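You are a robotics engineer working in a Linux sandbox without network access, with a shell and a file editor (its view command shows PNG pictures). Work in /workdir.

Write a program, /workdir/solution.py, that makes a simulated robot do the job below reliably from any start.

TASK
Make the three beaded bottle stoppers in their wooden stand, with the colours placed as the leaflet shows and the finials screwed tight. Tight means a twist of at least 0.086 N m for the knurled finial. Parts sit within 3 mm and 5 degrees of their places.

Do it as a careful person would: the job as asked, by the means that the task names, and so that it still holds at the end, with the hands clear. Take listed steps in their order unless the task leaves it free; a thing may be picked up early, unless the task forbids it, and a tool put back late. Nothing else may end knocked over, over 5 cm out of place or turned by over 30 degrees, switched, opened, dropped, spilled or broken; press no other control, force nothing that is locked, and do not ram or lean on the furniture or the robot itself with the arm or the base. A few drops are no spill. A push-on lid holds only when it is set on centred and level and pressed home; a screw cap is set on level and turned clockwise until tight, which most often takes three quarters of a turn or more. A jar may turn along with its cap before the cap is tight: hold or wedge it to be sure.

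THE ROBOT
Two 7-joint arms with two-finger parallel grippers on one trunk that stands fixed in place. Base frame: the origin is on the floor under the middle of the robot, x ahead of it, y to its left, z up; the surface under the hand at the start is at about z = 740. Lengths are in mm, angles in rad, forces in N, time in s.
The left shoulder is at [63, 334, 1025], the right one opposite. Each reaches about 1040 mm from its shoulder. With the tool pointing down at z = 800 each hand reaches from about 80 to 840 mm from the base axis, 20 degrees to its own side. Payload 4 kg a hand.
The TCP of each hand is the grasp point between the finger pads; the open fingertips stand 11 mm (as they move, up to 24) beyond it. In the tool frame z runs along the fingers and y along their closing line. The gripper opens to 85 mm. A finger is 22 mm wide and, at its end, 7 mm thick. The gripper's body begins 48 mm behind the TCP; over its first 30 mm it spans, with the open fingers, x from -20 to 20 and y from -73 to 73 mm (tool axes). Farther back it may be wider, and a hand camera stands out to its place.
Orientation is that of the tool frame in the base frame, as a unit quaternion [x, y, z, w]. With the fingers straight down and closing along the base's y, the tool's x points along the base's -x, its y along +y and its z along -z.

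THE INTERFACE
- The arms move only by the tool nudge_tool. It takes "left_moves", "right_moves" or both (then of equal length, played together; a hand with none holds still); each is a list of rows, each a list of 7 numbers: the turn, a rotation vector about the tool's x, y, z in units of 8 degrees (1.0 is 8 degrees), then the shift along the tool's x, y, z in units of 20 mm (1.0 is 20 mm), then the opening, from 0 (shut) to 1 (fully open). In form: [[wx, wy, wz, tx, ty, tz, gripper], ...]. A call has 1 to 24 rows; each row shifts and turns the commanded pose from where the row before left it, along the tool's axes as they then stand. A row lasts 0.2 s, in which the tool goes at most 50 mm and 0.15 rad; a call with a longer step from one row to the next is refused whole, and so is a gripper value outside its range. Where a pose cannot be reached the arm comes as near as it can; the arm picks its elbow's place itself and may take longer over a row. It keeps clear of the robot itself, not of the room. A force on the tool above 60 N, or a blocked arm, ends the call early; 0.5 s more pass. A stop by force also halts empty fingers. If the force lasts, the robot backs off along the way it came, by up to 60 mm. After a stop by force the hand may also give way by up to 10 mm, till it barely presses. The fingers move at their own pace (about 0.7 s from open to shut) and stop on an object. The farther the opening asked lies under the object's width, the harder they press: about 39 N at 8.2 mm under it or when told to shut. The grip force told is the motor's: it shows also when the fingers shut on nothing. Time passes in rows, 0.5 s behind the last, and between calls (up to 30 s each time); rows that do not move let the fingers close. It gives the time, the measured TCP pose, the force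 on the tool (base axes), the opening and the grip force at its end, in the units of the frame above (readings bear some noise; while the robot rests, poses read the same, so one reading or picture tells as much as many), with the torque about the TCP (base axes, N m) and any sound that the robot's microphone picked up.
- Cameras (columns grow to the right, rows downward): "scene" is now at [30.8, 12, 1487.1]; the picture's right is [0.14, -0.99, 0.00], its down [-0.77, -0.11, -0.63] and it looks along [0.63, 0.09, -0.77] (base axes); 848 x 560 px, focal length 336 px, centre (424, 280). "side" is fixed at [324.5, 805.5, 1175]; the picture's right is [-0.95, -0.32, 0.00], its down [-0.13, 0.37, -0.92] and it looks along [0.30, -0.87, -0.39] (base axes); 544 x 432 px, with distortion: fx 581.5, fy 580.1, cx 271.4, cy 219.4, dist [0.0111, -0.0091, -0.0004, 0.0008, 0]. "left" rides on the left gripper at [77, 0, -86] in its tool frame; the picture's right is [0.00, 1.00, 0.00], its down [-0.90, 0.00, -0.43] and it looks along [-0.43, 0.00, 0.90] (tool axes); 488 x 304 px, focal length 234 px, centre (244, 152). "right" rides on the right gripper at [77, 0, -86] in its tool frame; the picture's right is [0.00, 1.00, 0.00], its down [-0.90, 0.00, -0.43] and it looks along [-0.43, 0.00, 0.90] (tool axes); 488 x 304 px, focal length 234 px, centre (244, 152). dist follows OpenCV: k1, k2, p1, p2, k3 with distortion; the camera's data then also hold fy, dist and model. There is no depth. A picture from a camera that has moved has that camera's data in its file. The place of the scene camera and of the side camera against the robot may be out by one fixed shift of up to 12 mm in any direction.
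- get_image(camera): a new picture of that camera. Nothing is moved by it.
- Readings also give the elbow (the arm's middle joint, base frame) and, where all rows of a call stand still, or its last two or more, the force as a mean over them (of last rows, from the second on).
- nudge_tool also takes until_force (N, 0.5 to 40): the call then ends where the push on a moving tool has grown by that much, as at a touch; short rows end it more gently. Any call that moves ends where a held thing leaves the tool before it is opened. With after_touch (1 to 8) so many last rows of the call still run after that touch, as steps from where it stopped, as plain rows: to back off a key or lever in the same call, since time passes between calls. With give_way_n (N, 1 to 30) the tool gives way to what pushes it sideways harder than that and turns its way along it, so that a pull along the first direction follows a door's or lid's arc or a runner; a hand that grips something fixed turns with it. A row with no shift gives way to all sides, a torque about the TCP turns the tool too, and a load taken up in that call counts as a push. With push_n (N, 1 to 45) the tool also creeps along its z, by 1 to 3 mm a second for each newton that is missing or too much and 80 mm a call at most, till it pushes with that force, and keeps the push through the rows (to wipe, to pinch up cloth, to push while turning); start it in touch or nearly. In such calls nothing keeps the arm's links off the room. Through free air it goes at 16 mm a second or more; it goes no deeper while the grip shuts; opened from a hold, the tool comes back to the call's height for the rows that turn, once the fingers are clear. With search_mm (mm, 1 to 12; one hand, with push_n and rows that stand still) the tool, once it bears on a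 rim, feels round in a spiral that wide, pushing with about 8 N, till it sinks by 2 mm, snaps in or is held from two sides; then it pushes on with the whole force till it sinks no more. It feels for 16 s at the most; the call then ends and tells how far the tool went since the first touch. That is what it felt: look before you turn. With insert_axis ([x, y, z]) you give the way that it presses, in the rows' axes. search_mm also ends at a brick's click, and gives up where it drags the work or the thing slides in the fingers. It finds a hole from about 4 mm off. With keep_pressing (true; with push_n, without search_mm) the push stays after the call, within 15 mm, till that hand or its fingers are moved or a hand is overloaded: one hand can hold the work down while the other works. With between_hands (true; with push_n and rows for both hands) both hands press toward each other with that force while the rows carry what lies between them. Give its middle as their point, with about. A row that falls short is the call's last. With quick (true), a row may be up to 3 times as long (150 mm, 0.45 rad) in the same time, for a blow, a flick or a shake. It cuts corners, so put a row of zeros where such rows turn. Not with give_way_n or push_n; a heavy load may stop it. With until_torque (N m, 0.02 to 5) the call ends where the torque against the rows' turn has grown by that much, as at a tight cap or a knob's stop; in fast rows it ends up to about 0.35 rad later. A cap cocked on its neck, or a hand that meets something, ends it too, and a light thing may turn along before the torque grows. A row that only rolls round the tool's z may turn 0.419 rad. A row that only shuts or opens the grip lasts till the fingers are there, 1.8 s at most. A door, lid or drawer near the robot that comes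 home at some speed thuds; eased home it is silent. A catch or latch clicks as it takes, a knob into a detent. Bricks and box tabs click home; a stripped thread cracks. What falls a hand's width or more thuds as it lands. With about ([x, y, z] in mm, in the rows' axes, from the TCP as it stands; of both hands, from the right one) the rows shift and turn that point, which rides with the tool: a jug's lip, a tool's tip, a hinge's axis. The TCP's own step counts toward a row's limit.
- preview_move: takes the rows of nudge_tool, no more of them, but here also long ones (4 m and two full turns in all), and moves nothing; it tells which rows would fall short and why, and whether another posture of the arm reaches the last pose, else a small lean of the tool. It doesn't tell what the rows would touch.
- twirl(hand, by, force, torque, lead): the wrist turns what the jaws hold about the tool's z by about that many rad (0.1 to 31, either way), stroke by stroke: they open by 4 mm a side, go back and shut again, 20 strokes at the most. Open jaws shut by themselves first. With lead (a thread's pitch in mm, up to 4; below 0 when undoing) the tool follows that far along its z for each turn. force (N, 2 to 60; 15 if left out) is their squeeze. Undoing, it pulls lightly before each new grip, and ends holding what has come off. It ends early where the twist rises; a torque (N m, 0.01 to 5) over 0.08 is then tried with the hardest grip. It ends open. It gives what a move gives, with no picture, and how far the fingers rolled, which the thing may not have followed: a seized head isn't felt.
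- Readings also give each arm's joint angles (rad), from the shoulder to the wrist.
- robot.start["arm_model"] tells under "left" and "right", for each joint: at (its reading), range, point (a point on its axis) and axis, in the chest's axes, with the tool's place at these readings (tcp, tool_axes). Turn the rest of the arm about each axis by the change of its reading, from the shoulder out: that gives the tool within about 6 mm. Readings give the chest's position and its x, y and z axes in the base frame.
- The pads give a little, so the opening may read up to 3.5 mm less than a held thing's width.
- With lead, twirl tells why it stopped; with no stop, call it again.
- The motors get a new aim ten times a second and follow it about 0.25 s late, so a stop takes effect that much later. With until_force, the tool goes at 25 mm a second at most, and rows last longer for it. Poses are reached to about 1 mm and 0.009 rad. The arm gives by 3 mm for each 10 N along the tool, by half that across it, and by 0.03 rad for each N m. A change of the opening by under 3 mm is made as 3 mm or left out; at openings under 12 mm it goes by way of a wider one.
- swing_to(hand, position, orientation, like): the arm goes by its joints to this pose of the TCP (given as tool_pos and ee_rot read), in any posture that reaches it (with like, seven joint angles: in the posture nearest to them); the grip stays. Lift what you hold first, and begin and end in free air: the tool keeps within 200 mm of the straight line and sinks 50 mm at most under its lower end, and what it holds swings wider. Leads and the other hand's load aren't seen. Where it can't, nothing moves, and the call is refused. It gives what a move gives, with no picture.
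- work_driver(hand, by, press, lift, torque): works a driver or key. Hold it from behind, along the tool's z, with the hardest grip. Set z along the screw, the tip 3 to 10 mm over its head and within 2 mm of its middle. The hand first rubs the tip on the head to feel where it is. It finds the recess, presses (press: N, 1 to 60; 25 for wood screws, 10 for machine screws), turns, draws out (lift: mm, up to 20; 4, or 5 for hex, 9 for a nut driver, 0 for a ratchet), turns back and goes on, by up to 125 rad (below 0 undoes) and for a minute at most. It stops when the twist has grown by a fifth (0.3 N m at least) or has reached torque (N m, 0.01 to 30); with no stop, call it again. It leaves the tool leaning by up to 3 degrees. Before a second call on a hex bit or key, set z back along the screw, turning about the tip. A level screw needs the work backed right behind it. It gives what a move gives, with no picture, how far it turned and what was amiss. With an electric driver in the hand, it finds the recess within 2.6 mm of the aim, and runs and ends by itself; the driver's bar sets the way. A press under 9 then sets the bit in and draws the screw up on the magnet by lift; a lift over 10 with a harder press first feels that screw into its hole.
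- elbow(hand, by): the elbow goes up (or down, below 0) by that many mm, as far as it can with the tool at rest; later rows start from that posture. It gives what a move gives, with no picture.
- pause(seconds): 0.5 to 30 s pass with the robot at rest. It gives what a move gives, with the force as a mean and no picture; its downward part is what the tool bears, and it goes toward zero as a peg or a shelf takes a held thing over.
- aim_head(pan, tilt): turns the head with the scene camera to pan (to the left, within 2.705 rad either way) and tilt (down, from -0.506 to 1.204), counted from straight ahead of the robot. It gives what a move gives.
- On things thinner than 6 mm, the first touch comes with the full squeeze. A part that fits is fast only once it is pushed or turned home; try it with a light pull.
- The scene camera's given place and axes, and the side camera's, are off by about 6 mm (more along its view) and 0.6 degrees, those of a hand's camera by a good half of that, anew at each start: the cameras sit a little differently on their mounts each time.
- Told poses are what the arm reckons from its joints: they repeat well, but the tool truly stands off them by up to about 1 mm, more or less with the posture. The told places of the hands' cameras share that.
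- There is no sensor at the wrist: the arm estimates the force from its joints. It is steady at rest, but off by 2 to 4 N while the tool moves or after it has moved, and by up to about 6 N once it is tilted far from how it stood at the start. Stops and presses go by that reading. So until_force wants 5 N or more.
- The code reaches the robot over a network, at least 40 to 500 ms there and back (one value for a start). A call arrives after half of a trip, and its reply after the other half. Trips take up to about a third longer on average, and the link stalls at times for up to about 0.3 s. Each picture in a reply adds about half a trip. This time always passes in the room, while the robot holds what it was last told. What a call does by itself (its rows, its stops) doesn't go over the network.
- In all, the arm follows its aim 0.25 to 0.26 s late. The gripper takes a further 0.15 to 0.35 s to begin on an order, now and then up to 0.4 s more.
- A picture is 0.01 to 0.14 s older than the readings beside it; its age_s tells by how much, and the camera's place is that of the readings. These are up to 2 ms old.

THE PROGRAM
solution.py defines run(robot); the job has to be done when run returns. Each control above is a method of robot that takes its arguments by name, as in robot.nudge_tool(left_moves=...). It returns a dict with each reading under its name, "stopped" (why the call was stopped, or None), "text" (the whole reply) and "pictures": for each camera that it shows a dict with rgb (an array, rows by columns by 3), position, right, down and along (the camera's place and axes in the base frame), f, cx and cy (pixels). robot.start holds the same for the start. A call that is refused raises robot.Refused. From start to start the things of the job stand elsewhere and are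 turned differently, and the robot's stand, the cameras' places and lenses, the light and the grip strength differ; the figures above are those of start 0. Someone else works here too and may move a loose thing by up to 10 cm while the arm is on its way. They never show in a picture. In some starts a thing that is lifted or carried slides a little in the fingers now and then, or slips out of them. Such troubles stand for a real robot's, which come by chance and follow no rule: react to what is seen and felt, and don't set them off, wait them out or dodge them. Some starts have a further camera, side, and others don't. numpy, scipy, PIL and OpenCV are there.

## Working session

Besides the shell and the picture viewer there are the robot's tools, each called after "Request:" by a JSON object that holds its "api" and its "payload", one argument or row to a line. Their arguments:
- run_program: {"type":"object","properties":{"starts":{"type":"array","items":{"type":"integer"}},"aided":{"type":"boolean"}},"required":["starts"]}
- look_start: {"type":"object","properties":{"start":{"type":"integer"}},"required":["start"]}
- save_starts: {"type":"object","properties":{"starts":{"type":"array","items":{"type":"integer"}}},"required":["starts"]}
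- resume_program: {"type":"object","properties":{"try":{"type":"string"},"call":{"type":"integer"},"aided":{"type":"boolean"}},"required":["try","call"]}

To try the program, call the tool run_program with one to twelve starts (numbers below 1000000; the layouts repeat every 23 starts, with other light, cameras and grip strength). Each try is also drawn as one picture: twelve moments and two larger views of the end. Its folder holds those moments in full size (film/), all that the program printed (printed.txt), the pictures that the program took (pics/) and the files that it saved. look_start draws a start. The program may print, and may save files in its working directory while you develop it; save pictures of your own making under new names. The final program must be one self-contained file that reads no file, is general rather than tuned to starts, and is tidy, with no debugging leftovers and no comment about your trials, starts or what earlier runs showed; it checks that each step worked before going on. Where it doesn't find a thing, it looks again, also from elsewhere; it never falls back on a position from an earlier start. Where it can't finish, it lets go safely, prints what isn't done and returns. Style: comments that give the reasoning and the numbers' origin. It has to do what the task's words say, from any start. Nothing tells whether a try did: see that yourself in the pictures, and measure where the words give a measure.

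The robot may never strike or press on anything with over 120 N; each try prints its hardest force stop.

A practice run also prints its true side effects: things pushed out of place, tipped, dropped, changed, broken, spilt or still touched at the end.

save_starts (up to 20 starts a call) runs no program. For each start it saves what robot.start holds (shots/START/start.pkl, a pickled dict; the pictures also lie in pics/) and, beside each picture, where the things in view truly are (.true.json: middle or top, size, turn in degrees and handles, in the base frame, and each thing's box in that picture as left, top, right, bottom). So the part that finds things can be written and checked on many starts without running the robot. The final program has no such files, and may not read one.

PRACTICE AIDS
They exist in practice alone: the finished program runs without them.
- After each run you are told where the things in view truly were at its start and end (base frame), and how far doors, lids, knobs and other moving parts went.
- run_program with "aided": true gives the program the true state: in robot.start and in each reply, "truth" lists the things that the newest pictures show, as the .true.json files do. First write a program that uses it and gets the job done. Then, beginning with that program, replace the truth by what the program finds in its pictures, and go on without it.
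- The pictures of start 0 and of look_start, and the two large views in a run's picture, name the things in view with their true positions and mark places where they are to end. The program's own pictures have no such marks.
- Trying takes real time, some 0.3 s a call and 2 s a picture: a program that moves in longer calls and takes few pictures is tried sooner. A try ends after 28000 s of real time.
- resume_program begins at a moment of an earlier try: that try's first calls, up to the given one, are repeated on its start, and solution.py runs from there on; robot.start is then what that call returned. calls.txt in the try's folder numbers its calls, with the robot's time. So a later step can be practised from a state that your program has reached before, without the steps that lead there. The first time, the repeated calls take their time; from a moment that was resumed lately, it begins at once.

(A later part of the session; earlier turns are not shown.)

```bash
cd /workdir && cat src/e_plan.py
```

```text
# ---------------------------------------------------------------- planning
# One transfer by one arm.  hold is the part's grip point in the tool frame, spread what the
# jaws open beyond its width, and fits tells a move to its seat from one to a free spot.
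Move = namedtuple("Move", "arm grasp_pos grasp_rot hold width spread place_pos place_rot fits")
YAWS = np.radians(np.arange(0, 360, 15))
TIP_GAP = 2.0       # left under the fingertips, twice the arm's own error
LEAST_DEPTH = 3.5   # the pads must pass a round part's middle, or it squirts out
# Spread, margin round the fingers, and shift across the pads.  A wide opening with room
# round it forgives most; a tight spot needs less of both and a grip off the pads' middle.
SNUGNESS = ((18, 8, 0), (14, 4, 0), (9, 2, 0), (9, 2, 5), (9, 2, -5))


def grasps(arm, part, terrain, pitches, by_ends=False):
    """The free grasps of a part as (cost, TCP, orientation, hold, width, spread), best first.

    The jaws close across the part's axis, or along it if by_ends, and always
    level, so the hand may pitch about that line to gain reach.
    """
    kind = part.kind
    if abs(part.axis[2]) < np.cos(np.radians(12)):
        yaws = heading(part.axis) + np.pi * np.array([0, 1]) + by_ends * np.pi / 2
    elif kind is BLANK:
        yaws = part.spin + np.pi / 2 + np.arange(6) * np.pi / 3
    else:
        yaws = YAWS
    width = kind.outline[-1][1] - kind.outline[0][1] if by_ends else kind.width
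    if kind is BLANK and not part.upright:
        width += 2                          # gripped by its corners (27.7), unless it rolls
    found = []
    for yaw, pitch in itertools.product(yaws, np.radians(pitches)):
        rot, sine, cosine = tool_axes(yaw, pitch), abs(np.sin(pitch)), np.cos(pitch)
        # The fingertips' lower corner (11 mm off their middle) must stay off the floor:
        # grip less deep, and at the least depth nearer to that corner.
        room = part.pos[2] - terrain.stand.floor(part.pos + np.outer((-1, 1), rot[:, 1]) * width / 2).min() - TIP_GAP
        depth = min(kind.depth if part.upright else 8.0, max(LEAST_DEPTH, (room - 11 * sine) / cosine))
        aside = -np.sign(pitch) * max(0.0, 11 - (room - depth * cosine) / max(sine, 0.01))
        for cost, (spread, margin, shift) in enumerate(SNUGNESS):
            pos = part.pos - rot @ (aside + shift, 0.0, fingertip(width) - depth)
            roll = arm.reaches(pos, rot, 50)
            if roll is None or abs(aside + shift) > 7:
                continue
            lift = max(0.0, *(terrain.lift(pos, rot, width + s, margin) for s in (0, spread)))
            if lift <= (cost > 1) * max(0.0, depth - LEAST_DEPTH):
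                pos = pos + lift * UP
                cost += 0.3 * lift + 3 * abs(pitch) + 0.25 * abs(roll) + (arm is not part.seen_by)
                found.append((cost, pos, rot, (part.pos - pos) @ rot, width, spread))
                break
    return sorted(found, key=lambda g: g[0])


def righting(part, rot, goal):
    """The turn about the closing line that brings the part's axis nearest to goal."""
    line = rot[:, 1]
    axis = part.axis - line * (part.axis @ line)
    return turn(swing(unit(axis), goal))


def placings(arm, grasp, rot, point, spins, terrain, drop, rise):
    """Free release poses as (cost, TCP, orientation) that set the held part at point, or at
    most `drop` over it where the fingers would meet something first, coming from `rise` higher."""
    _, _, _, hold, width, _ = grasp
    found = []
    for spin in spins:
        place_rot = about_z(spin) @ rot
        pos = point - place_rot @ hold
        roll = arm.reaches(pos, place_rot, rise)
        if roll is None:
            continue
        lift = max(terrain.lift(pos, place_rot, width + s, 3) for s in (0, 12)) + 1
        if lift < drop:
            cost = 0.3 * abs(roll) + 0.1 * abs(wrap(spin)) + 0.1 * max(lift, 0)
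            found.append((cost, pos + max(lift, 0) * UP, place_rot))
    return sorted(found, key=lambda p: p[0])


def plan_fitting(arms, part, socket, terrain):
    """The best single move from where the part is to its seat, or None."""
    stand, kind = terrain.stand, part.kind
    if kind is BLANK and not part.upright:
        pitches = (-35, -45, 35, 45)        # it cannot be stood up, so it is turned on the way
    elif not part.upright:
        return None
    else:
        pitches = (0,) if kind is FINIAL else (0, 10, 18, 26, -10, -18)     # twirl needs a plumb hand
    best = None
    for arm in arms:
        for grasp in grasps(arm, part, terrain, pitches):
            if best and grasp[0] > best[0]:
                break
            rot = righting(part, grasp[2], UP) @ grasp[2]
            if rot[2, 2] > -0.5:
                continue
            spins = YAWS
            if kind is BLANK:               # the gripped flats, or corners, go to the socket's
                spins = stand.yaw - heading(rot[:, 1]) + np.arange(1 - part.upright, 12, 2) * np.pi / 6
            drop, rise = 18 if kind is BLANK else 8, 45 if kind is FINIAL else 80
            for cost, pos, place_rot in placings(arm, grasp, rot, stand.socket(socket, kind.seat),
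                                                 spins, terrain, drop, rise)[:1]:
                if not best or grasp[0] + cost < best[0]:
                    best = grasp[0] + cost, Move(arm, *grasp[1:], pos, place_rot, True)


def free_spots(arms, terrain):
    """Level, open places on the table before the board that both arms reach with ease."""
    stand, spots = terrain.stand, []
    around = np.vstack([radius * CIRCLE for radius in (0, 22, 45)])
    for x, y in itertools.product((-235, -275), range(-240, 241, 40)):
        spot = stand.to_base((x, y, TABLE_Z))
        spans = [apart(spot, arm.shoulder) for arm in arms]
        if max(spans) < 670 and terrain.depth(spot + around, 13).max() < 1:
            spots.append((max(spans) - x, spot))
    return [spot for _, spot in sorted(spots, key=lambda s: s[0])]


def plan_staging(arms, part, terrain):
    """A move to a free spot that brings the part a step nearer to being fitted, or None.

    The hand can pitch through little more than a right angle over the table, so an
    upside-down finial is first laid on its side.  What cannot be turned where it
    lies is first brought near as it is.
    """
    tries = []                              # (pitches, by its ends, where its axis is to point)
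    if part.axis[2] < -0.5:
        tries.append(((-35, 45, -42, 55), False, "level"))
    elif not part.upright and part.kind is not BLANK:
        tries.append(((-35, 45, -42, -28, 55, 35), False, "up"))
    tries.append(((0, 10, 18, 26, 34, -10, -18), False, "as it is"))
    if abs(part.axis[2]) < 0.5 and part.kind is not BLANK:
        tries.append(((0, 10, 18, 26, 34, -10, -18), True, "as it is"))
    spots = free_spots(arms, terrain)[:6]
    for pitches, by_ends, aim in tries:
        options = [(g[0] + 0.5 * pitches.index(round(np.degrees(np.arcsin(g[2][2, 0])))), arm, g)
                   for arm in arms for g in grasps(arm, part, terrain, pitches, by_ends)]
        for _, arm, grasp in sorted(options, key=lambda o: o[0])[:12]:
            change = np.eye(3)
            if aim == "up":
                change = righting(part, grasp[2], UP)
            elif aim == "level":
                change = righting(part, grasp[2], -unit(grasp[2][:, 2] * (1, 1, 0)))
            axis = change @ part.axis
            if (change @ grasp[2])[2, 2] > -0.4:
                continue
            for spot in spots:
                point = spot + under(part.kind, axis) * UP
                for _, pos, rot in placings(arm, grasp, change @ grasp[2], point, YAWS, terrain, 9, 50):
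                    # What stays on its side must lie so that it can be stood up from there.
                    after = rot @ grasp[2].T @ part.axis
                    if abs(after[2]) > 0.5 or any(
                            abs(wrap(heading(after) - heading(point - a.shoulder))) < 1.9 for a in arms):
                        return Move(arm, *grasp[1:], pos, rot, False)
    return None


def plan_push(arms, part, terrain):
    """For a part that is too near to something to be gripped: how the shut fingers can push it to
    where it can be, as (arm, first TCP, last TCP, orientation, the part's new place), or None."""
    skin, pushes = part.rings().reshape(-1, 3) - part.pos, []
    around, height = np.vstack([radius * CIRCLE for radius in (20, 40, 60)]), under(part.kind, part.axis)
    for way in CIRCLE @ about_z(terrain.stand.yaw).T:
        for length in range(10, 190, 10):
            goal = part.pos + length * way
            if terrain.depth(goal + 0.75 * skin + 2 * UP, 0).max() > 0:
                break                       # blocked; what its outer quarter grazes only turns it aside
            goal[2] = terrain.stand.floor(goal) + height
            if length >= 30:
                pushes.append(((terrain.depth(goal + around, 8) > 0).mean() + length / 1500, length, way, goal))
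    terrain.caution = 0
    for _, length, way, goal in sorted(pushes, key=lambda push: push[0]):
        if not any(grasps(arm, Part(part.kind, goal, part.axis, part.spin), terrain, (0, 18)) for arm in arms):
            continue
        # The fingers, 7 mm thick, come down 4 mm behind all of it and meet its upper half.
        first, last = (skin @ way).min() - 11, (skin[skin[:, 2] > 0] @ way).min() - 7 + length
        line = part.pos + np.outer(np.linspace(first, last, 13), way)
        for pitch, aside, side, arm in itertools.product(np.radians((0, 12, -12, 25, -25)), (0, 6, -6), (1, -1), arms):
            rot = tool_axes(heading(way) + side * np.pi / 2, pitch)
            path = line - rot @ (aside, 0, fingertip(0))
            if all(arm.reaches(pos, rot, 50) is not None for pos in path[::6]):
                lift = max(terrain.lift(pos, rot, 0, 2) for pos in path) + TIP_GAP
                if lift < height / 2:
                    return arm, *(path[[0, -1]] + max(lift, -3) * UP), rot, goal
    return None


def viewpoints(arm, target, terrain, distance):
    """Free poses as (cost, TCP, orientation, line of sight) with the target on the
    hand's axis; the hand leans outwards where it has to for reach."""
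    outward = heading(target - arm.shoulder)
    found = []
    for lean, yaw in itertools.product(np.radians((0, 14, 28, 40)), outward + np.radians(range(-140, 141, 20))):
        rot = tool_axes(outward, lean) @ tool_axes(outward).T @ tool_axes(yaw)
        pos = target - distance * rot[:, 2]
        rise = max(0.0, terrain.lift(pos, rot, FULL_OPEN, 8) + 12)
        pos = pos - rise * rot[:, 2] / np.cos(lean)
        eye = pos + rot @ CAMERA
        if (rise < 150 and arm.wrist_roll(pos, rot) is not None and not terrain.hides(eye, target)
                and terrain.lift(pos, rot, FULL_OPEN, 8) < -8):
            found.append((rise / 60 + lean + 0.1 * abs(yaw - outward), pos, rot, unit(eye - target)))
    return found


def next_view(options, taken, facing):
    """The viewpoint that is close, on the side that the target is facing, and
    differs most from the lines of sight so far."""
    def merit(option):
        novelty = min([np.linalg.norm(option[3] - sight) for sight in taken] + [0.8])
        return 3 * (novelty + option[3] @ facing) - option[0]
    return max(options, key=merit)
```

```bash
cd /workdir && cat src/f_job.py
```

```text
# ---------------------------------------------------------------- the job
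# Where the cameras look down from to find the parts: x, y in the stand's frame, and the
# hand's yaw.  The further views are turned so that they cover the table's front and sides.
SURVEY = [(-60, 40, 0), (90, 40, 0), (90, 220, 0), (-60, 220, 0),
          (-60, -110, 0), (90, -110, 0), (120, -310, 0), (-60, -310, 0)]
WIDE_SURVEY = [(40, 420, 0), (-130, 330, 1.4), (-130, 60, -1.4), (40, -480, 0), (-130, -400, -1.4), (-130, -130, 1.4)]
# The least likeness of a part that is there: half way to what a bare place can show.
LIKENESS = {BLANK: 0.34, DISC: 0.52, SWIRL: 0.52, FINIAL: 0.26}
TIGHT = 0.17        # N m: twice what the task asks
SLIDE = 9.0         # the most that a part can slide in the fingers and still be held
ATTEMPTS = 14       # for one part, counting the moves that only bring it nearer or stand it up


def shows(part, views, floor):
    """Whether the views bear out a part's shape and colour at its pose."""
    colours, colour = COLOURS[part.kind], colour_at(views, part.pos)
    return (np.mean([likeness(part, view, floor) for view in views]) > LIKENESS[part.kind]
            and part.colour == min(colours, key=lambda name: unlike(colour, colours[name])))


class Job:
    def __init__(self, robot):
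        readings = dict(robot.start)
        self.arms = [Arm(robot, readings, name) for name in ("left", "right")]
        self.parts = []
        self.leaflet = (-LEAFLET_HALF - 150, LEAFLET_HALF + 150)    # its span in y, until it is seen
        self.misses = []            # (name, place, weight) wherever a part was tried for in vain

    def terrain(self, arm, without=None):
        return Terrain(arm.stand, [part for part in self.parts if part is not without], self.leaflet)

    def park(self, arm):
        if arm.parked:
            return
        pos, rot = arm.park_pose()
        try:
            arm.travel(pos, rot, self.terrain(arm))
        except Trouble:
            arm.rise(pos[2] - arm.pos[2])
        if arm.awkward:
            arm.unwind()
        arm.parked = True

    def go(self, arm, pos, rot, without=None):
        """Only one arm is over the board at a time."""
        for other in self.arms:
            if other is not arm or (arm.awkward and not arm.load):
                self.park(other)
        arm.travel(pos, rot, self.terrain(arm, without))

    def look_at(self, arm, target, distance, taken, facing=np.zeros(3)):
        """A picture of the target from a side that is not yet among those taken."""
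        options = viewpoints(arm, target, self.terrain(arm), distance)
        if not options:
            raise Trouble(f"the {arm.name} camera cannot get to {target.round()}")
        _, pos, rot, sight = next_view(options, taken, facing)
        taken.append(sight)
        arm.asked = FULL_OPEN
        self.go(arm, pos, rot)
        return arm.look()

    # ------------------------------------------------------------ getting to know the place
    def find_board(self):
        """Finds the stand roughly with the head, then exactly with each hand."""
        for arm in self.arms:
            arm.unwind()
        for pan, tilt in ((0.0, 0.9), (0.35, 0.75), (-0.35, 0.75)):
            self.arms[0].call("aim_head", pan=pan, tilt=tilt)
            score, stand = find_stand(View(self.arms[0].call("get_image", camera="scene")["pictures"]["scene"]))
            if score < 400:         # pixels of outline; the whole of it has 700 or more
                continue
            try:
                for arm in self.arms:
                    arm.stand = stand
                    self.calibrate(arm)
                    stand = arm.stand
                return
            except Trouble as trouble:
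                print(trouble)
                for arm in self.arms:
                    self.park(arm)
        raise Trouble("the stand was not found")

    def calibrate(self, arm):
        """Fixes the stand's pose and the camera's mount as this arm reckons them."""
        views, taken = [], []

        def look_and_fit(distance):
            views.extend(self.look_at(arm, arm.stand.socket(i), distance, taken) for i in range(3))
            arm.stand, share = fit_stand(views, arm.stand, arm)
            if share < 0.5:         # a good fit has two thirds or more
                raise Trouble(f"the {arm.name} camera does not see the stand where the head did")
            self.parts = [Part(BLANK, arm.stand.to_base((*xy, RACK_Z + 9))) for xy in RACK_XY]

        look_and_fit(160)
        # Pictures alone cannot tell the stand's height from the camera's, so it is felt.
        arm.asked = 0.0
        spot = arm.stand.to_base((0, SOCKET_Y[0] / 2 * arm.side, fingertip(0)))
        self.go(arm, spot + 20 * UP, tool_axes(arm.stand.yaw - 0.4 * arm.side))
        if not arm.lower(spot[2] - 15, step=2.0):
            raise Trouble("the stand's top was not felt")
        arm.stand = Stand(arm.stand.pos + (arm.pos[2] - spot[2]) * UP, arm.stand.yaw)
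        arm.rise(30)
        look_and_fit(70)

    def read_colours(self):
        """The leaflet's colours for each kind of part, left to right."""
        taken = []
        for arm in self.arms[::-1] * 3:
            target = arm.stand.to_base((LEAFLET_FOOT + 60 / np.tan(LEAFLET_LEAN), 0, TABLE_Z + 60))
            facing = about_z(arm.stand.yaw) @ (-np.sin(LEAFLET_LEAN), 0, np.cos(LEAFLET_LEAN))
            read = read_leaflet(self.look_at(arm, target, 130, taken, facing), arm.stand)
            if read:
                orders, middle = read
                self.leaflet = (middle - LEAFLET_HALF, middle + LEAFLET_HALF)
                return {BLANK: ("steel",) * 3, FINIAL: ("steel",) * 3, **orders}
        raise Trouble("the leaflet could not be read")

    def look_down(self, places):
        views = []
        for x, y, yaw in sorted(places, key=lambda place: place[1] < 0):
            arm = self.arms[y < 0]
            for more in (0.0, 0.7, -0.7):
                rot = tool_axes(yaw + more, 0.445)      # the camera's own lean, so it looks straight down
                pos = arm.stand.to_base((x, y, 250)) - rot @ CAMERA
                if arm.wrist_roll(pos, rot) is not None:
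                    arm.asked = FULL_OPEN
                    self.go(arm, pos, rot)
                    views.append(arm.look())
                    break
        return views

    def masks(self, settled):
        """What a search leaves out: the leaflet, the fixtures but for their tops, the holes
        in those, and the parts whose places are settled."""
        stand = self.arms[0].stand
        top = 260 * np.array([np.cos(LEAFLET_LEAN), 0, np.sin(LEAFLET_LEAN)])
        masks = [([np.add((LEAFLET_FOOT - 4, y, TABLE_Z), shift) for y in self.leaflet
                   for shift in (0 * top, top, top * (1, 1, 0))], False)]
        masks += [(box_skin((*box[:4], BOARD_Z, box[4]), 999), False) for box in FIXTURES]
        masks += [(box_skin((*box, box[4]), 999), True) for box in FIXTURES[:2]]
        masks += [(SOCKET_CORNER * CIRCLE + (x, y, RACK_Z * ((x, y) in RACK_XY)), False) for x, y in BLANK_HOLES]
        return ([(stand.to_base(shape), searched) for shape, searched in masks]
                + [(part.rings().reshape(-1, 3), False) for part in settled])

    def survey(self, wanted, wide=False):
        """Looks down on the table and gives each loose part the spot that suits it best."""
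        stand, views = self.arms[0].stand, self.look_down(SURVEY + wide * WIDE_SURVEY)
        settled = [part for part in self.parts if part not in wanted
                   and (part.home or (part.kind is BLANK and part.upright))]
        loose = wanted + [part for part in self.parts if part not in settled + wanted]
        spots = find_spots(views, stand, self.masks(settled))
        colours = [colour_at(views, pos) for pos, _ in spots]
        if len(spots) < len(loose):
            raise Trouble("too few parts are in sight")
        costs = [[self.doubt(part, pos, colour) - strength for (pos, strength), colour in zip(spots, colours)]
                 for part in loose]
        for i, j in zip(*linear_sum_assignment(costs)):
            part, pos = loose[i], spots[j][0]
            if part in wanted or apart(part.pos, pos) > 12:
                part.take_pose(Part(part.kind, (*pos[:2], stand.floor(pos) + under(part.kind, UP))))
                part.seen_by = None
            if part not in self.parts:
                self.parts.append(part)

    def doubt(self, part, pos, colour):
        """What speaks against a spot being this part, on the scale of the spots' strength."""
        local = self.arms[0].stand.from_base(pos)
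        doubt = 2 * unlike(colour, COLOURS[part.kind][part.colour])
        if part in self.parts:      # what falls or is moved does not end far off
            doubt += min(apart(pos, part.pos) / 500, 0.4)
        if min(apart(local, xy) for xy in PEG_XY) < 14:
            doubt += -0.15 if part.kind is DISC and part not in self.parts else 0.3
        if min(apart(local, xy) for xy in MARKS) < 16:
            doubt += 0.35
        return doubt + sum(weight for name, place, weight in self.misses
                           if name == part.name and apart(pos, place) < 14)

    # ------------------------------------------------------------ one part
    def lost(self, part, weight, why):
        self.misses.append((part.name, part.pos, weight))
        return Lost(f"the {part.name} at {part.pos.round()} {why}")

    def inspect(self, arm, part):
        """Looks at a loose part from several sides until it is plain how it rests."""
        poses = resting_poses(part.kind, part.pos, self.terrain(arm, part))
        sighting, taken = Sighting(poses, arm.stand, 24 if part.kind is BLANK else 15), []
        for count in range(1, 6):
            sighting.add(self.look_at(arm, part.pos, 80 if part.kind is BLANK else 45, taken))
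            found, lead = sighting.best()
            if count >= 2 + (part.kind is FINIAL) and lead > 30:
                break
        found.colour, floor = part.colour, arm.stand.floor(found.pos)
        refine(found, sighting.views, floor)
        if not shows(found, sighting.views, floor):
            raise self.lost(part, 0.5, "is not there")
        part.take_pose(found)
        part.seen_by = arm

    def plan(self, part, socket, arms):
        """In a tight spot the hand gives up its caution; it goes down by touch anyway."""
        terrain = self.terrain(arms[0], part)
        for terrain.caution in (terrain.caution, 0):
            move = plan_fitting(arms, part, socket, terrain) or plan_staging(arms, part, terrain)
            if move:
                return move
        return None

    def prepare(self, part, socket):
        """The next move for a part, worked out from a close look by the arm that will make it."""
        move = self.plan(part, socket, self.arms)
        arm = move.arm if move else min(self.arms, key=lambda arm: apart(arm.shoulder, part.pos))
        self.inspect(arm, part)
        move = self.plan(part, socket, sorted(self.arms, key=lambda other: other is not arm))
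        if move and move.arm is not arm:
            self.inspect(move.arm, part)
            move = self.plan(part, socket, [move.arm])
        return move

    def push(self, part):
        """Shoves a part that cannot be gripped where it lies into the open."""
        push = plan_push(self.arms, part, self.terrain(self.arms[0], part))
        if not push:
            raise self.lost(part, 0.1, "can neither be gripped nor pushed")
        arm, start, end, rot, goal = push
        arm.asked = 0.0
        self.approach(arm, start, rot)
        blocked = arm.lower(start[2]) or arm.feel(end, 5.0)
        arm.feel(arm.pos + 3 * unit(start - end))
        arm.rise(30)
        if blocked:
            raise self.lost(part, 0.1, "did not let itself be pushed all the way")
        part.pos = goal

    def approach(self, arm, pos, rot):
        """Brings the hand to rest exactly over a pose, at a height where it is still free."""
        hover = pos + max(30, self.terrain(arm).lift(pos, rot, arm.asked, 4) + 5) * UP
        self.go(arm, hover, rot)
        arm.settle(hover, rot)

    def pick(self, part, move):
        arm = move.arm
        arm.asked = move.width + move.spread
        self.approach(arm, move.grasp_pos, move.grasp_rot)
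        if likeness(part, arm.look(), arm.stand.floor(part.pos)) < LIKENESS[part.kind] / 2:
            raise self.lost(part, 0.1, "has been moved")
        arm.lower(move.grasp_pos[2])
        if arm.pos[2] > move.grasp_pos[2] + 2.5:
            arm.rise(30)
            part.snags += 1
            raise self.lost(part, 0.1, "has something in the fingers' way")
        arm.grip(0.0)
        if abs(arm.opening - move.width) > 2.5:
            arm.let_go()
            raise self.lost(part, 0.2, "was not between the jaws")
        # The jaws have centred it along their closing line.
        arm.load = Part(part.kind, (part.pos - arm.pos) @ arm.rot * (1, 0, 1), part.axis @ arm.rot)

    def set_down(self, part, arm, point, rot, within=6.0):
        """Carries the held part over a point and lowers it there by touch.  Where it stops
        more than `within` too high, it bears on a rim or has slid in the fingers."""
        pos = point - rot @ arm.load.pos
        hover = pos + (max(self.terrain(arm, part).depth(pos + arm.load.rings() @ rot.T, 3).max(), 0) + SLIDE + 3) * UP
        self.go(arm, hover, rot, part)
        arm.settle(hover, rot)
        arm.lower(pos[2] - 0.5, step=2.0)
        if arm.pos[2] > pos[2] + within:
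            arm.feel_in()
        if arm.pos[2] > pos[2] + SLIDE:
            arm.lower(pos[2] - 0.5)
        if arm.pos[2] > pos[2] + SLIDE:
            raise Trouble(f"the {part.name} stays {arm.pos[2] - pos[2]:.0f} mm over its place")

    def carry(self, part, move):
        """Takes the held part to the move's end and leaves the fingers open round it."""
        arm, threads = move.arm, move.fits and part.kind is FINIAL
        point = move.place_pos + move.place_rot @ move.hold + threads * THREAD * UP
        try:
            # A finial on the rod's tip is 3.2 mm higher than on the thread: half of that tells.
            self.set_down(part, arm, point, move.place_rot, 1.6 if threads else 6.0)
        except Trouble as trouble:
            if arm.load:
                self.put_back(part, move)
                raise
            if apart(arm.pos, move.place_pos) > 15:         # else it may have fallen into place
                if apart(arm.pos, move.grasp_pos) < 15 or part.kind is BLANK:
                    raise                                   # its old place, or hole, is looked at first
                part.pos = np.append(arm.pos[:2], part.pos[2])
                raise Lost(f"the {part.name} has slipped") from trouble
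        part.axis = move.place_rot @ move.grasp_rot.T @ part.axis
        part.pos = point if move.fits else np.append(point[:2], arm.stand.floor(point) + under(part.kind, part.axis))

    def put_back(self, part, move):
        """Leaves the held part where it came from or, failing that, on what is under it."""
        arm = move.arm
        try:
            self.set_down(part, arm, part.pos, move.grasp_rot)
        except Trouble:
            if arm.load:
                arm.lower(arm.stand.pos[2] + TABLE_Z)
        arm.let_go()

    def screw(self, arm, part, socket):
        """Turns a finial that stands on its rod until it is tight."""
        arm.grip(FINIAL.width + 12)         # whatever the grip was, the wrist must turn about the rod
        arm.settle(arm.stand.socket(socket, FINIAL.seat + THREAD + fingertip(FINIAL.width) - FINIAL.depth), arm.rot)
        arm.grip(0.0)
        if abs(arm.opening - FINIAL.width) > 2.5:
            raise Lost("the finial is not on its rod")
        turns, stopped = 0.0, None
        while not stopped and turns < 9:
            reply = arm.call("twirl", hand=arm.name, by=24, force=15, torque=TIGHT, lead=PITCH)
            turns, stopped = turns + reply["fingers rolled"] / (2 * np.pi), reply["stopped"]
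        if not stopped or "torque" not in stopped:
            raise Trouble("the finial does not come tight")
        # The blank has turned along by half its socket's play; that is taken back.
        arm.grip(0.0)
        arm.play([(np.radians((0, 0, -2.3)), np.zeros(3))])

    def seated(self, arm, part):
        """Whether the part shows at the height of its seat, from two sides or more."""
        views, taken, floor = [], [], arm.stand.pos[2]
        for count in range(1, 5):
            views.append(self.look_at(arm, part.pos, 80 if part.kind is BLANK else 50, taken))
            if count > 1:
                found = Part(part.kind, part.pos, spin=part.spin, colour=part.colour)
                refine(found, views, floor, 9.0)
                if abs(found.pos[2] - part.pos[2]) < 3 and shows(found, views, floor):
                    return True
        return False

    def advance(self, part, socket):
        """Makes one move with a part: to its seat, or to where the next move can get it there."""
        move = self.prepare(part, socket)
        if not move or part.snags > 1:
            part.snags = 0
            self.push(part)
            return
        arm = move.arm
        self.pick(part, move)
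        try:
            self.carry(part, move)
            if move.fits and part.kind is FINIAL:
                self.screw(arm, part, socket)
        finally:
            if arm.asked == 0:
                arm.let_go()
        if move.fits:
            part.take_pose(Part(part.kind, arm.stand.socket(socket, part.kind.seat), spin=arm.stand.yaw))
            part.home = part.kind is FINIAL or self.seated(arm, part)
            if not part.home:
                raise Trouble(f"the {part.name} does not show in its seat")

    def fit(self, part, socket):
        lost, searches = False, 0
        for _ in range(ATTEMPTS):
            try:
                if lost:
                    searches += 1
                    self.survey([part], wide=searches > 1)
                    lost = False
                self.advance(part, socket)
            except Trouble as trouble:
                print(trouble)
                lost = lost or isinstance(trouble, Lost)
            if part.home:
                return
        raise Trouble(f"the {part.name} could not be fitted")

    def build(self):
        self.find_board()
        orders = self.read_colours()
        self.survey([Part(kind, np.zeros(3), colour=colour)
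                     for kind in (DISC, SWIRL, FINIAL) for colour in orders[kind]])
        for kind in (BLANK, DISC, SWIRL, FINIAL):       # the leaflet's steps, in their order
            for socket, colour in enumerate(orders[kind]):
                spare = [part for part in self.parts if (part.kind, part.colour, part.home) == (kind, colour, False)]
                self.fit(max(spare, key=lambda part: part.pos[1] + 0.1 * part.pos[0]), socket)


def run(robot):
    job = Job(robot)
    try:
        job.build()
        print("The three stoppers are built and tight.")
    except (Trouble, robot.Refused) as trouble:
        left = [part.name for part in job.parts if not part.home]
        print(f"Not finished: {trouble}. Not fitted: {', '.join(left) or 'all parts'}.")
    for arm in job.arms:
        job.park(arm)
```

```bash
cd /workdir && cat lg.py y9.py rl.py src/z_debug.py src/z_drop.py src/z_cfg.py; ls runs | tail -15; cat runs/020_start1/printed.txt | tail -30
```

```text
import pickle,sys,numpy as np
np.set_printoptions(precision=1,suppress=True,linewidth=200)
from scipy.spatial.transform import Rotation as R
def show(run,a,b,text=False,key=None):
    L=pickle.load(open(f'runs/{run}/log.pkl','rb'))
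    for e in L:
        if a<=e['n']<=b:
            r=e['rot']; yaw=np.degrees(np.arctan2(r[1,0],r[0,0])); lean=np.degrees(np.arccos(-r[2,2]))
            tr=''
            if key and e['truth']:
                ts=[t for t in e['truth'] if key in t['name']]
                if ts:
                    t=min(ts,key=lambda t:np.linalg.norm(t['centre']-e['pos'])); tr=f"| {t['centre']} tilt {t['tilt']} yaw {t['yaw']}"
            print(e['n'],e['t'],e['tag'].split('/')[-1],e['tool'][:5],e['arm'][0],list(e['args'])[:2] if e['tool']=='nudge_tool' else '',e['pos'],f"yaw {yaw:.1f} lean {lean:.1f}",e['opening'],e['force'],(e['stopped'] or '')[:150],tr)
            if text: print(e.get('text'))
if __name__=='__main__':
    show(sys.argv[1],int(sys.argv[2]),int(sys.argv[3]),key=sys.argv[4] if len(sys.argv)>4 else None,text=len(sys.argv)>5)
from rl import *
ims=[];lab=[]
for a in sys.argv[1:]:
    r,n=a.split(':'); L=run_log(r); e=[e for e in L if 'pic' in e and e['n']<=int(n)][-1]
    ims.append(cv2.imread(e['file'])[...,::-1]); lab.append(f"{r} n{e['n']}")
sheet(ims,3,'v/y9.png',lab)
from dev import *
import glob,pickle,os
def run_log(run):
    L=pickle.load(open(f'runs/{run}/log.pkl','rb'))
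    files=sorted(f for f in glob.glob(f'runs/{run}/pics/*.png') if not os.path.basename(f).startswith('000'))
    pics=[e for e in L if 'pic' in e]
    files=files[-len(pics):] if len(files)>=len(pics) else files
    for e,f in zip(pics,files):
        e['file']=f
    return L
def view_of(e,arm=None):
    a=arm or FakeArm()
    if arm is None: a.mount=e['mount']
    a.pos,a.rot,a.opening=e['pos'],e['rot'],e['opening']
    return View(dict(e['pic'],rgb=cv2.imread(e['file'])[...,::-1].copy()),None if e['cam']=='scene' else a)
def runs(pat): return sorted((os.path.basename(r) for r in glob.glob('runs/'+pat)),key=lambda r:(r[:3],int(r.split('start')[1])))


# ================= debugging wrapper (not part of the final program)
import pickle, time, traceback
LOG = []
STATE = dict(tag='', n=0, truth=[])
_call = Arm.call
def _logged(self, tool, **a):
    r = _call(self, tool, **a)
    STATE['n'] += 1
    if r.get('truth') is not None: STATE['truth'] = r['truth']
    e = dict(n=STATE['n'], tag=STATE['tag'], tool=tool, arm=self.name, args={k: v for k, v in a.items() if not k.endswith('moves')},
             pos=self.pos, rot=self.rot, opening=self.opening, stopped=r.get('stopped'), truth=r.get('truth'),
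             force=r.get(self.name + '_wrist_force'), joints=r.get(self.name + '_joint angles'), t=r.get('t'), mount=self.mount.copy(),
             stand=self.stand and (self.stand.pos, self.stand.yaw),
             load=self.load and (self.load.kind.name, self.load.pos.copy(), self.load.axis.copy()))
    if tool == 'get_image':
        e['pic'] = {k: v for k, v in r['pictures'][a['camera']].items() if k != 'rgb'}; e['cam'] = a['camera']
    else:
        e['text'] = r['text']
    LOG.append(e)
    if tool == 'twirl' or 'search_mm' in a or (r.get('stopped') and 'until_force' not in a):
        note(f"  {tool} {e['args']} -> {r.get('stopped')} pos {self.pos.round(1)} rolled {r.get('fingers rolled')} open {self.opening}")
    return r
Arm.call = _logged
NOTES = []
def note(s):
    NOTES.append(f"[{STATE['n']}] {s}")
_print = print
def print(*a):
    if not str(a[0]).startswith(("GAVE", "Not fin", "The three")): return note("PRINT " + " ".join(map(str, a)))
    note('PRINT ' + ' '.join(map(str, a))); _print(f"[{STATE['n']}]", *a)
def wrap_method(cls, name, after=None):
    f = getattr(cls, name)
    def g(self, *a, **k):
        old = STATE['tag']; STATE['tag'] = old + '/' + name
        try:
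            r = f(self, *a, **k)
            if after: after(self, r, *a)
            return r
        finally:
            STATE['tag'] = old
    setattr(cls, name, g)
def nearest_truth(part):
    key = part.kind.name.split()[0]
    ts = [t for t in STATE['truth'] or [] if key in t['name']]
    if not ts: return ''
    t = min(ts, key=lambda t: np.linalg.norm(t['centre'] - part.pos))
    return f"err {(part.pos - t['centre'] + (0, 0, 3 * (part.kind is BLANK))).round(1)} tilt {t.get('tilt')}"
wrap_method(Job, 'calibrate', lambda j, r, arm: note(f"calibrated {arm.name} {arm.stand.pos.round(1)} {np.degrees(arm.stand.yaw):.2f} mount {arm.mount[:3].round(1)} {np.degrees(arm.mount[3:]).round(2)}"))
wrap_method(Job, 'read_colours', lambda j, r: note(f"leaflet {list(r.values())[2:]} {j.leaflet}"))
wrap_method(Job, 'survey', lambda j, r, *a: note('survey ' + '; '.join(f"{p.name} {p.pos[:2].round()}" for p in j.parts if not p.home)))
wrap_method(Job, 'inspect', lambda j, r, arm, p: note(f"inspect {arm.name} {p.name} {p.pos.round(1)} ax {p.axis.round(2)} {nearest_truth(p)}"))
wrap_method(Job, 'prepare', lambda j, m, p, s: note("no move" if not m else f"move {m.arm.name} fits {m.fits} pitch {np.degrees(np.arcsin(m.grasp_rot[2, 0])):.0f}->{np.degrees(np.arcsin(m.place_rot[2, 0])):.0f} spread {m.spread} hold {m.hold.round(1)} to {m.place_pos.round(1)}"))
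wrap_method(Job, 'pick', lambda j, r, p, m: note(f"picked {p.name} opening {m.arm.opening} load {m.arm.load.pos.round(1)}"))
wrap_method(Job, 'set_down', lambda j, r, p, arm, pos, *a: note(f"set down off {(arm.pos + arm.rot @ arm.load.pos - pos).round(1)} stop {LOG[-1]['stopped'] is not None}"))
wrap_method(Job, 'push', lambda j, r, p: note(f"pushed to {p.pos.round(1)} {nearest_truth(p)}")); wrap_method(Job, 'screw'); wrap_method(Job, 'put_back')
wrap_method(Job, 'seated', lambda j, r, arm, p: note(f"seated {r} {nearest_truth(p)}"))
_likeness = likeness
def likeness(part, view, floor):
    v = _likeness(part, view, floor)
    if NOTES and NOTES[-1].startswith(f"[{STATE['n']}]    like"): NOTES[-1] += f" {v:.2f}"
    else: note(f"   like {STATE['tag'].split('/')[-1]} {v:.2f}")
    return v
_run = run
def run(robot):
    t0 = time.time()
    try:
        _run(robot)
    except Exception:
        note(traceback.format_exc()); _print(traceback.format_exc()[-600:])
    finally:
        note(f"real {time.time() - t0:.0f} s, robot {LOG[-1]['t']}")
        pickle.dump(LOG, open('log.pkl', 'wb')); open('notes.txt', 'w').write('\n'.join(NOTES) + '\n')


# ================= test of the recovery: lets parts fall on purpose (not part of the final program)
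DROP = dict(rows=None, done=set(), rng=None, kinds=None)
_play = Arm.play
def play(self, rows, **options):
    if self.load and DROP['rows'] is not None and not options:
        if DROP['rows'] < len(rows):
            k = DROP['rows']; DROP['rows'] = None
            w = [[*map(float, w / np.radians(8)), *map(float, t / 20), 0.0 if i < k else (self.opening + 10) / 85] for i, (w, t) in enumerate(rows[:k + 4])]
            self.call("nudge_tool", **{self.name + "_moves": w})
            kind = self.load.kind; self.load = None
            self.call("pause", seconds=1.5)
            self.call("get_image", camera="scene")
            key = kind.name.split()[0]
            note(f"DROPPED {key} at {self.pos.round()}: " + '; '.join(f"{t['centre']} t{t['tilt']} y{t['yaw']}" for t in STATE['truth'] if key in t['name']))
            raise Trouble("the part left the fingers")
        DROP['rows'] -= len(rows)
    return _play(self, rows, **options)
Arm.play = play
_carry = Job.carry
def carry(self, part, move):
    DROP['rows'] = None
    if part.kind in DROP['kinds'] and id(part) not in DROP['done']:
        DROP['done'].add(id(part)); DROP['rows'] = int(DROP['rng'].integers(*DROP['range'][part.kind]))
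    try:
        return _carry(self, part, move)
    finally:
        DROP['rows'] = None
Job.carry = carry
_run2 = run
def run(robot):
    DROP['rng'] = np.random.default_rng(int(robot.start['pictures']['scene']['rgb'].sum()))
    DROP['range'] = {BLANK: (3, 8), DISC: (1, 11), SWIRL: (1, 9), FINIAL: (1, 10)}
    CONFIG(robot)
    _run2(robot)
def CONFIG(robot):
    DROP['kinds'] = (DISC, SWIRL, FINIAL)
    DROP['range'].update({DISC: (2, 15), SWIRL: (2, 14), FINIAL: (2, 15)})
    Job.screw = lambda *a: None
    _fit = Job.fit
    def fit(self, part, socket):
        try: _fit(self, part, socket)
        except Trouble as t: print('GAVE UP', t); raise
    Job.fit = fit
    global ATTEMPTS
    ATTEMPTS = 9
019_start12
019_start14
019_start15
019_start19
019_start21
019_start6
019_start9
020_start1
020_start11
020_start12
020_start16
020_start19
020_start21
020_start22
020_start9
[828] GAVE UP the blue swirl bead could not be fitted
[828] Not finished: the blue swirl bead could not be fitted. Not fitted: blue swirl bead, green swirl bead, orange swirl bead, steel finial, steel finial, steel finial.
```

```bash
cd /workdir && grep -n -A45 "DROPPED swirl" runs/020_start1/notes.txt | cut -c1-260 | head -70; echo; echo ======; tail -32 runs/020_start16/notes.txt | cut -c1-260
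```

```text
103:[509] DROPPED swirl at [681. -22. 902.]: [836.0, -63.0, 762.0] t162 y114.0; [572.0, -49.0, 767.0] t0 y127.0; [777.0, -12.0, 767.0] t0 y-153.0
104-[511] PRINT the blue swirl bead has slipped
105-[541] survey blue swirl bead [832. -66.]; green swirl bead [568. -54.]; orange swirl bead [772. -14.]; steel finial [ 650. -418.]; steel finial [ 742. -344.]; steel finial [ 546. -152.]
106-[556]    like inspect 0.55 0.47 0.28 0.64
107-[556] PRINT the blue swirl bead at [832. -66. 752.] is not there
108-[588] survey blue swirl bead [832. -66.]; green swirl bead [568. -54.]; orange swirl bead [772. -14.]; steel finial [ 650. -418.]; steel finial [ 742. -344.]; steel finial [ 546. -152.]
109-[607]    like inspect 0.68 0.34 0.26 0.43 0.74
110-[607] PRINT the blue swirl bead at [832. -66. 752.] is not there
111-[639] survey blue swirl bead [832. -68.]; green swirl bead [568. -54.]; orange swirl bead [772. -14.]; steel finial [ 650. -418.]; steel finial [ 742. -344.]; steel finial [ 546. -152.]
112-[657]    like inspect 0.40 0.59 0.39 0.68 0.43
113-[657] PRINT the blue swirl bead at [832. -68. 752.] is not there
114-[689] survey blue swirl bead [252.  46.]; green swirl bead [568. -54.]; orange swirl bead [772. -14.]; steel finial [ 650. -418.]; steel finial [ 742. -344.]; steel finial [ 546. -152.]
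115-[701]    like inspect -0.02 -0.06 0.12 0.16 0.25
116-[701] PRINT the blue swirl bead at [252.  46. 752.] is not there
117-[732] survey blue swirl bead [252. -44.]; green swirl bead [568. -54.]; orange swirl bead [772. -14.]; steel finial [ 650. -418.]; steel finial [ 742. -344.]; steel finial [ 546. -152.]
118-[744]    like inspect -0.04 -0.05 0.16 0.08 0.40
119-[744] PRINT the blue swirl bead at [252. -44. 752.] is not there
120-[774] survey blue swirl bead [252. -44.]; green swirl bead [568. -54.]; orange swirl bead [772. -14.]; steel finial [ 650. -418.]; steel finial [ 742. -344.]; steel finial [ 546. -152.]
121-[786]    like inspect -0.05 -0.00 0.15 0.08 0.36
122-[786] PRINT the blue swirl bead at [252. -44. 752.] is not there
123-[816] survey blue swirl bead [252.  44.]; green swirl bead [568. -54.]; orange swirl bead [772. -14.]; steel finial [ 650. -418.]; steel finial [ 742. -344.]; steel finial [ 546. -152.]
124-[828]    like inspect 0.05 -0.02 0.12 0.08 0.37
125-[828] PRINT the blue swirl bead at [252.  44. 752.] is not there
126-[828] PRINT GAVE UP the blue swirl bead could not be fitted
127-[828] PRINT Not finished: the blue swirl bead could not be fitted. Not fitted: blue swirl bead, green swirl bead, orange swirl bead, steel finial, steel finial, steel finial.
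128-[829] real 1467 s, robot 1664.2

======
[476] move right fits True pitch 0->0 spread 18 hold [ 0.   0.  14.5] to [613.5 -77.9 856.8]
[484]    like pick 0.93
[486] picked orange swirl bead opening 32.3 load [-0.7  0.  15.5]
[492] DROPPED swirl at [625. -76. 904.]: [614.0, 59.0, 843.0] t0 y97.0; [614.0, -10.0, 843.0] t0 y-179.0; [787.0, -27.0, 761.0] t60 y74.0
[503] seated False err [ -0.5 -67.9  -0.7] tilt 0
[503] PRINT the orange swirl bead does not show in its seat
[514]    like inspect 0.41 0.40 0.81 0.86 0.33
[514] PRINT the orange swirl bead at [613. -78. 842.] is not there
[532] survey orange swirl bead [782. -29.]; steel finial [ 761. -259.]; steel finial [ 687. -295.]; steel finial [ 498. -155.]
[545]    like inspect 0.58 0.68 0.42 0.36
[545] PRINT the orange swirl bead at [782. -29. 753.] is not there
[576] survey orange swirl bead [782. -29.]; steel finial [ 761. -259.]; steel finial [ 687. -295.]; steel finial [ 498. -155.]
[591]    like inspect 0.35 0.69 0.31 0.31 0.66
[591] PRINT the orange swirl bead at [782. -29. 753.] is not there
[623] survey orange swirl bead [648.  71.]; steel finial [ 761. -259.]; steel finial [ 687. -295.]; steel finial [ 498. -155.]
[645]    like inspect 0.30 0.12 0.18 0.32 0.40
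[645] PRINT the orange swirl bead at [648.  71. 767.] is not there
[675] survey orange swirl bead [638.  87.]; steel finial [ 761. -259.]; steel finial [ 687. -295.]; steel finial [ 498. -155.]
[694]    like inspect 0.33 0.21 0.05 -0.01 0.06
[694] PRINT the orange swirl bead at [638.  87. 821.] is not there
[723] survey orange swirl bead [586.  89.]; steel finial [ 761. -259.]; steel finial [ 687. -295.]; steel finial [ 498. -155.]
[743]    like inspect -0.02 0.05 0.29 0.36 0.08
[743] PRINT the orange swirl bead at [586.  89. 821.] is not there
[772] survey orange swirl bead [628.   7.]; steel finial [ 761. -259.]; steel finial [ 687. -295.]; steel finial [ 498. -155.]
[785]    like inspect 0.53 0.53 0.16
[785] PRINT the orange swirl bead at [628.   7. 821.] is not there
[815] survey orange swirl bead [648.   7.]; steel finial [ 761. -259.]; steel finial [ 687. -295.]; steel finial [ 498. -155.]
[840]    like inspect 0.39 0.02 -0.10 0.19 0.39
[840] PRINT the orange swirl bead at [648.   7. 767.] is not there
[840] PRINT GAVE UP the orange swirl bead could not be fitted
[840] PRINT Not finished: the orange swirl bead could not be fitted. Not fitted: orange swirl bead, steel finial, steel finial, steel finial.
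[842] real 1370 s, robot 1428.8
```

```bash
cd /workdir && python3 y9.py 020_start1:545 020_start1:549 020_start1:556 020_start16:537 020_start16:541 020_start16:545 020_start16:580 020_start16:585 020_start16:591; cat dev.py | head -50
```

```text
import numpy as np,cv2,time,sys
np.set_printoptions(precision=2,suppress=True,linewidth=170)
exec(''.join(open('/workdir/src/'+f).read() for f in ('a_head.py','b_space.py','c_arm.py','d_vision.py','e_plan.py')))
from data import *
from sheet import sheet
class FakeArm:
    def __init__(s): s.mount=np.zeros(6)
def views_of(r,arms=None):
    L=load(r); arms=arms or {'left':FakeArm(),'right':FakeArm()}
    out=[]
    for l in L:
        a=None
        if not l['tag'].startswith('scene'):
            a=arms[l['arm']]; a.pos,a.rot,a.opening=l['pos'],l['rot'],l['opening']
        v=View(l['pic'],a); v.tag=l['tag']; v.name=l['arm']; v.truth=l['truth']; out.append(v)
    return out,arms
def true_stand(V):
    for v in V:
        for t in v.truth:
            if t['name']=='stopper stand': return Stand(np.add(t['centre'],(0,0,27)),0)
def draw(v,lines,sc=2,col=(255,0,255),im=None):
    if im is None: im=cv2.resize(v.rgb,None,fx=sc,fy=sc,interpolation=cv2.INTER_CUBIC)
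    for p in ((v.project(lines.mean(1))+.5)*sc-.5): cv2.circle(im,(int(round(p[0])),int(round(p[1]))),0,col,-1)
    return im
KINDS={'blank':BLANK,'disc':DISC,'swirl':SWIRL,'finial':FINIAL}
def calibrated(r):
    V,arms=views_of(r); ts=true_stand(V); st={}
    for n,a in arms.items():
        st[n],q=fit_stand([v for v in V if v.tag in('calib','survey') and v.name==n],ts,a)
    return V,arms,ts,st
def groups(V):
    G={}
    for v in V:
        if v.tag.startswith('look'): G.setdefault(v.tag,[]).append(v)
    for tag,vs in G.items():
        c=np.array(tag.split('[')[1][:-1].split(),float); k=[k for k in KINDS if k in tag][0]
        ts=[min([t for t in v.truth if k in t['name']] or [dict(centre=[0,0,0])],key=lambda t:np.linalg.norm(t['centre']-c)) for v in vs]
        if all(np.linalg.norm(t['centre']-c)<4 for t in ts): yield KINDS[k],ts[0],vs
def crop(v,part,size=60,sc=4,show=True,floor=0):
    u=v.project(part.pos); u0=np.round(u).astype(int)-size//2
    im=cv2.getRectSubPix(v.rgb,(size,size),tuple(map(float,u0+(size-1)/2)))
    im=cv2.resize(im,None,fx=sc,fy=sc,interpolation=cv2.INTER_CUBIC)
    if show:
        L,w,_=outline(part,v.eye,floor)
        for p,ww in zip((v.project(L.mean(1))-u0+.5)*sc-.5,w):
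            if ww>.99: cv2.circle(im,(int(round(p[0])),int(round(p[1]))),1,(0,255,255),-1)
    return im
```

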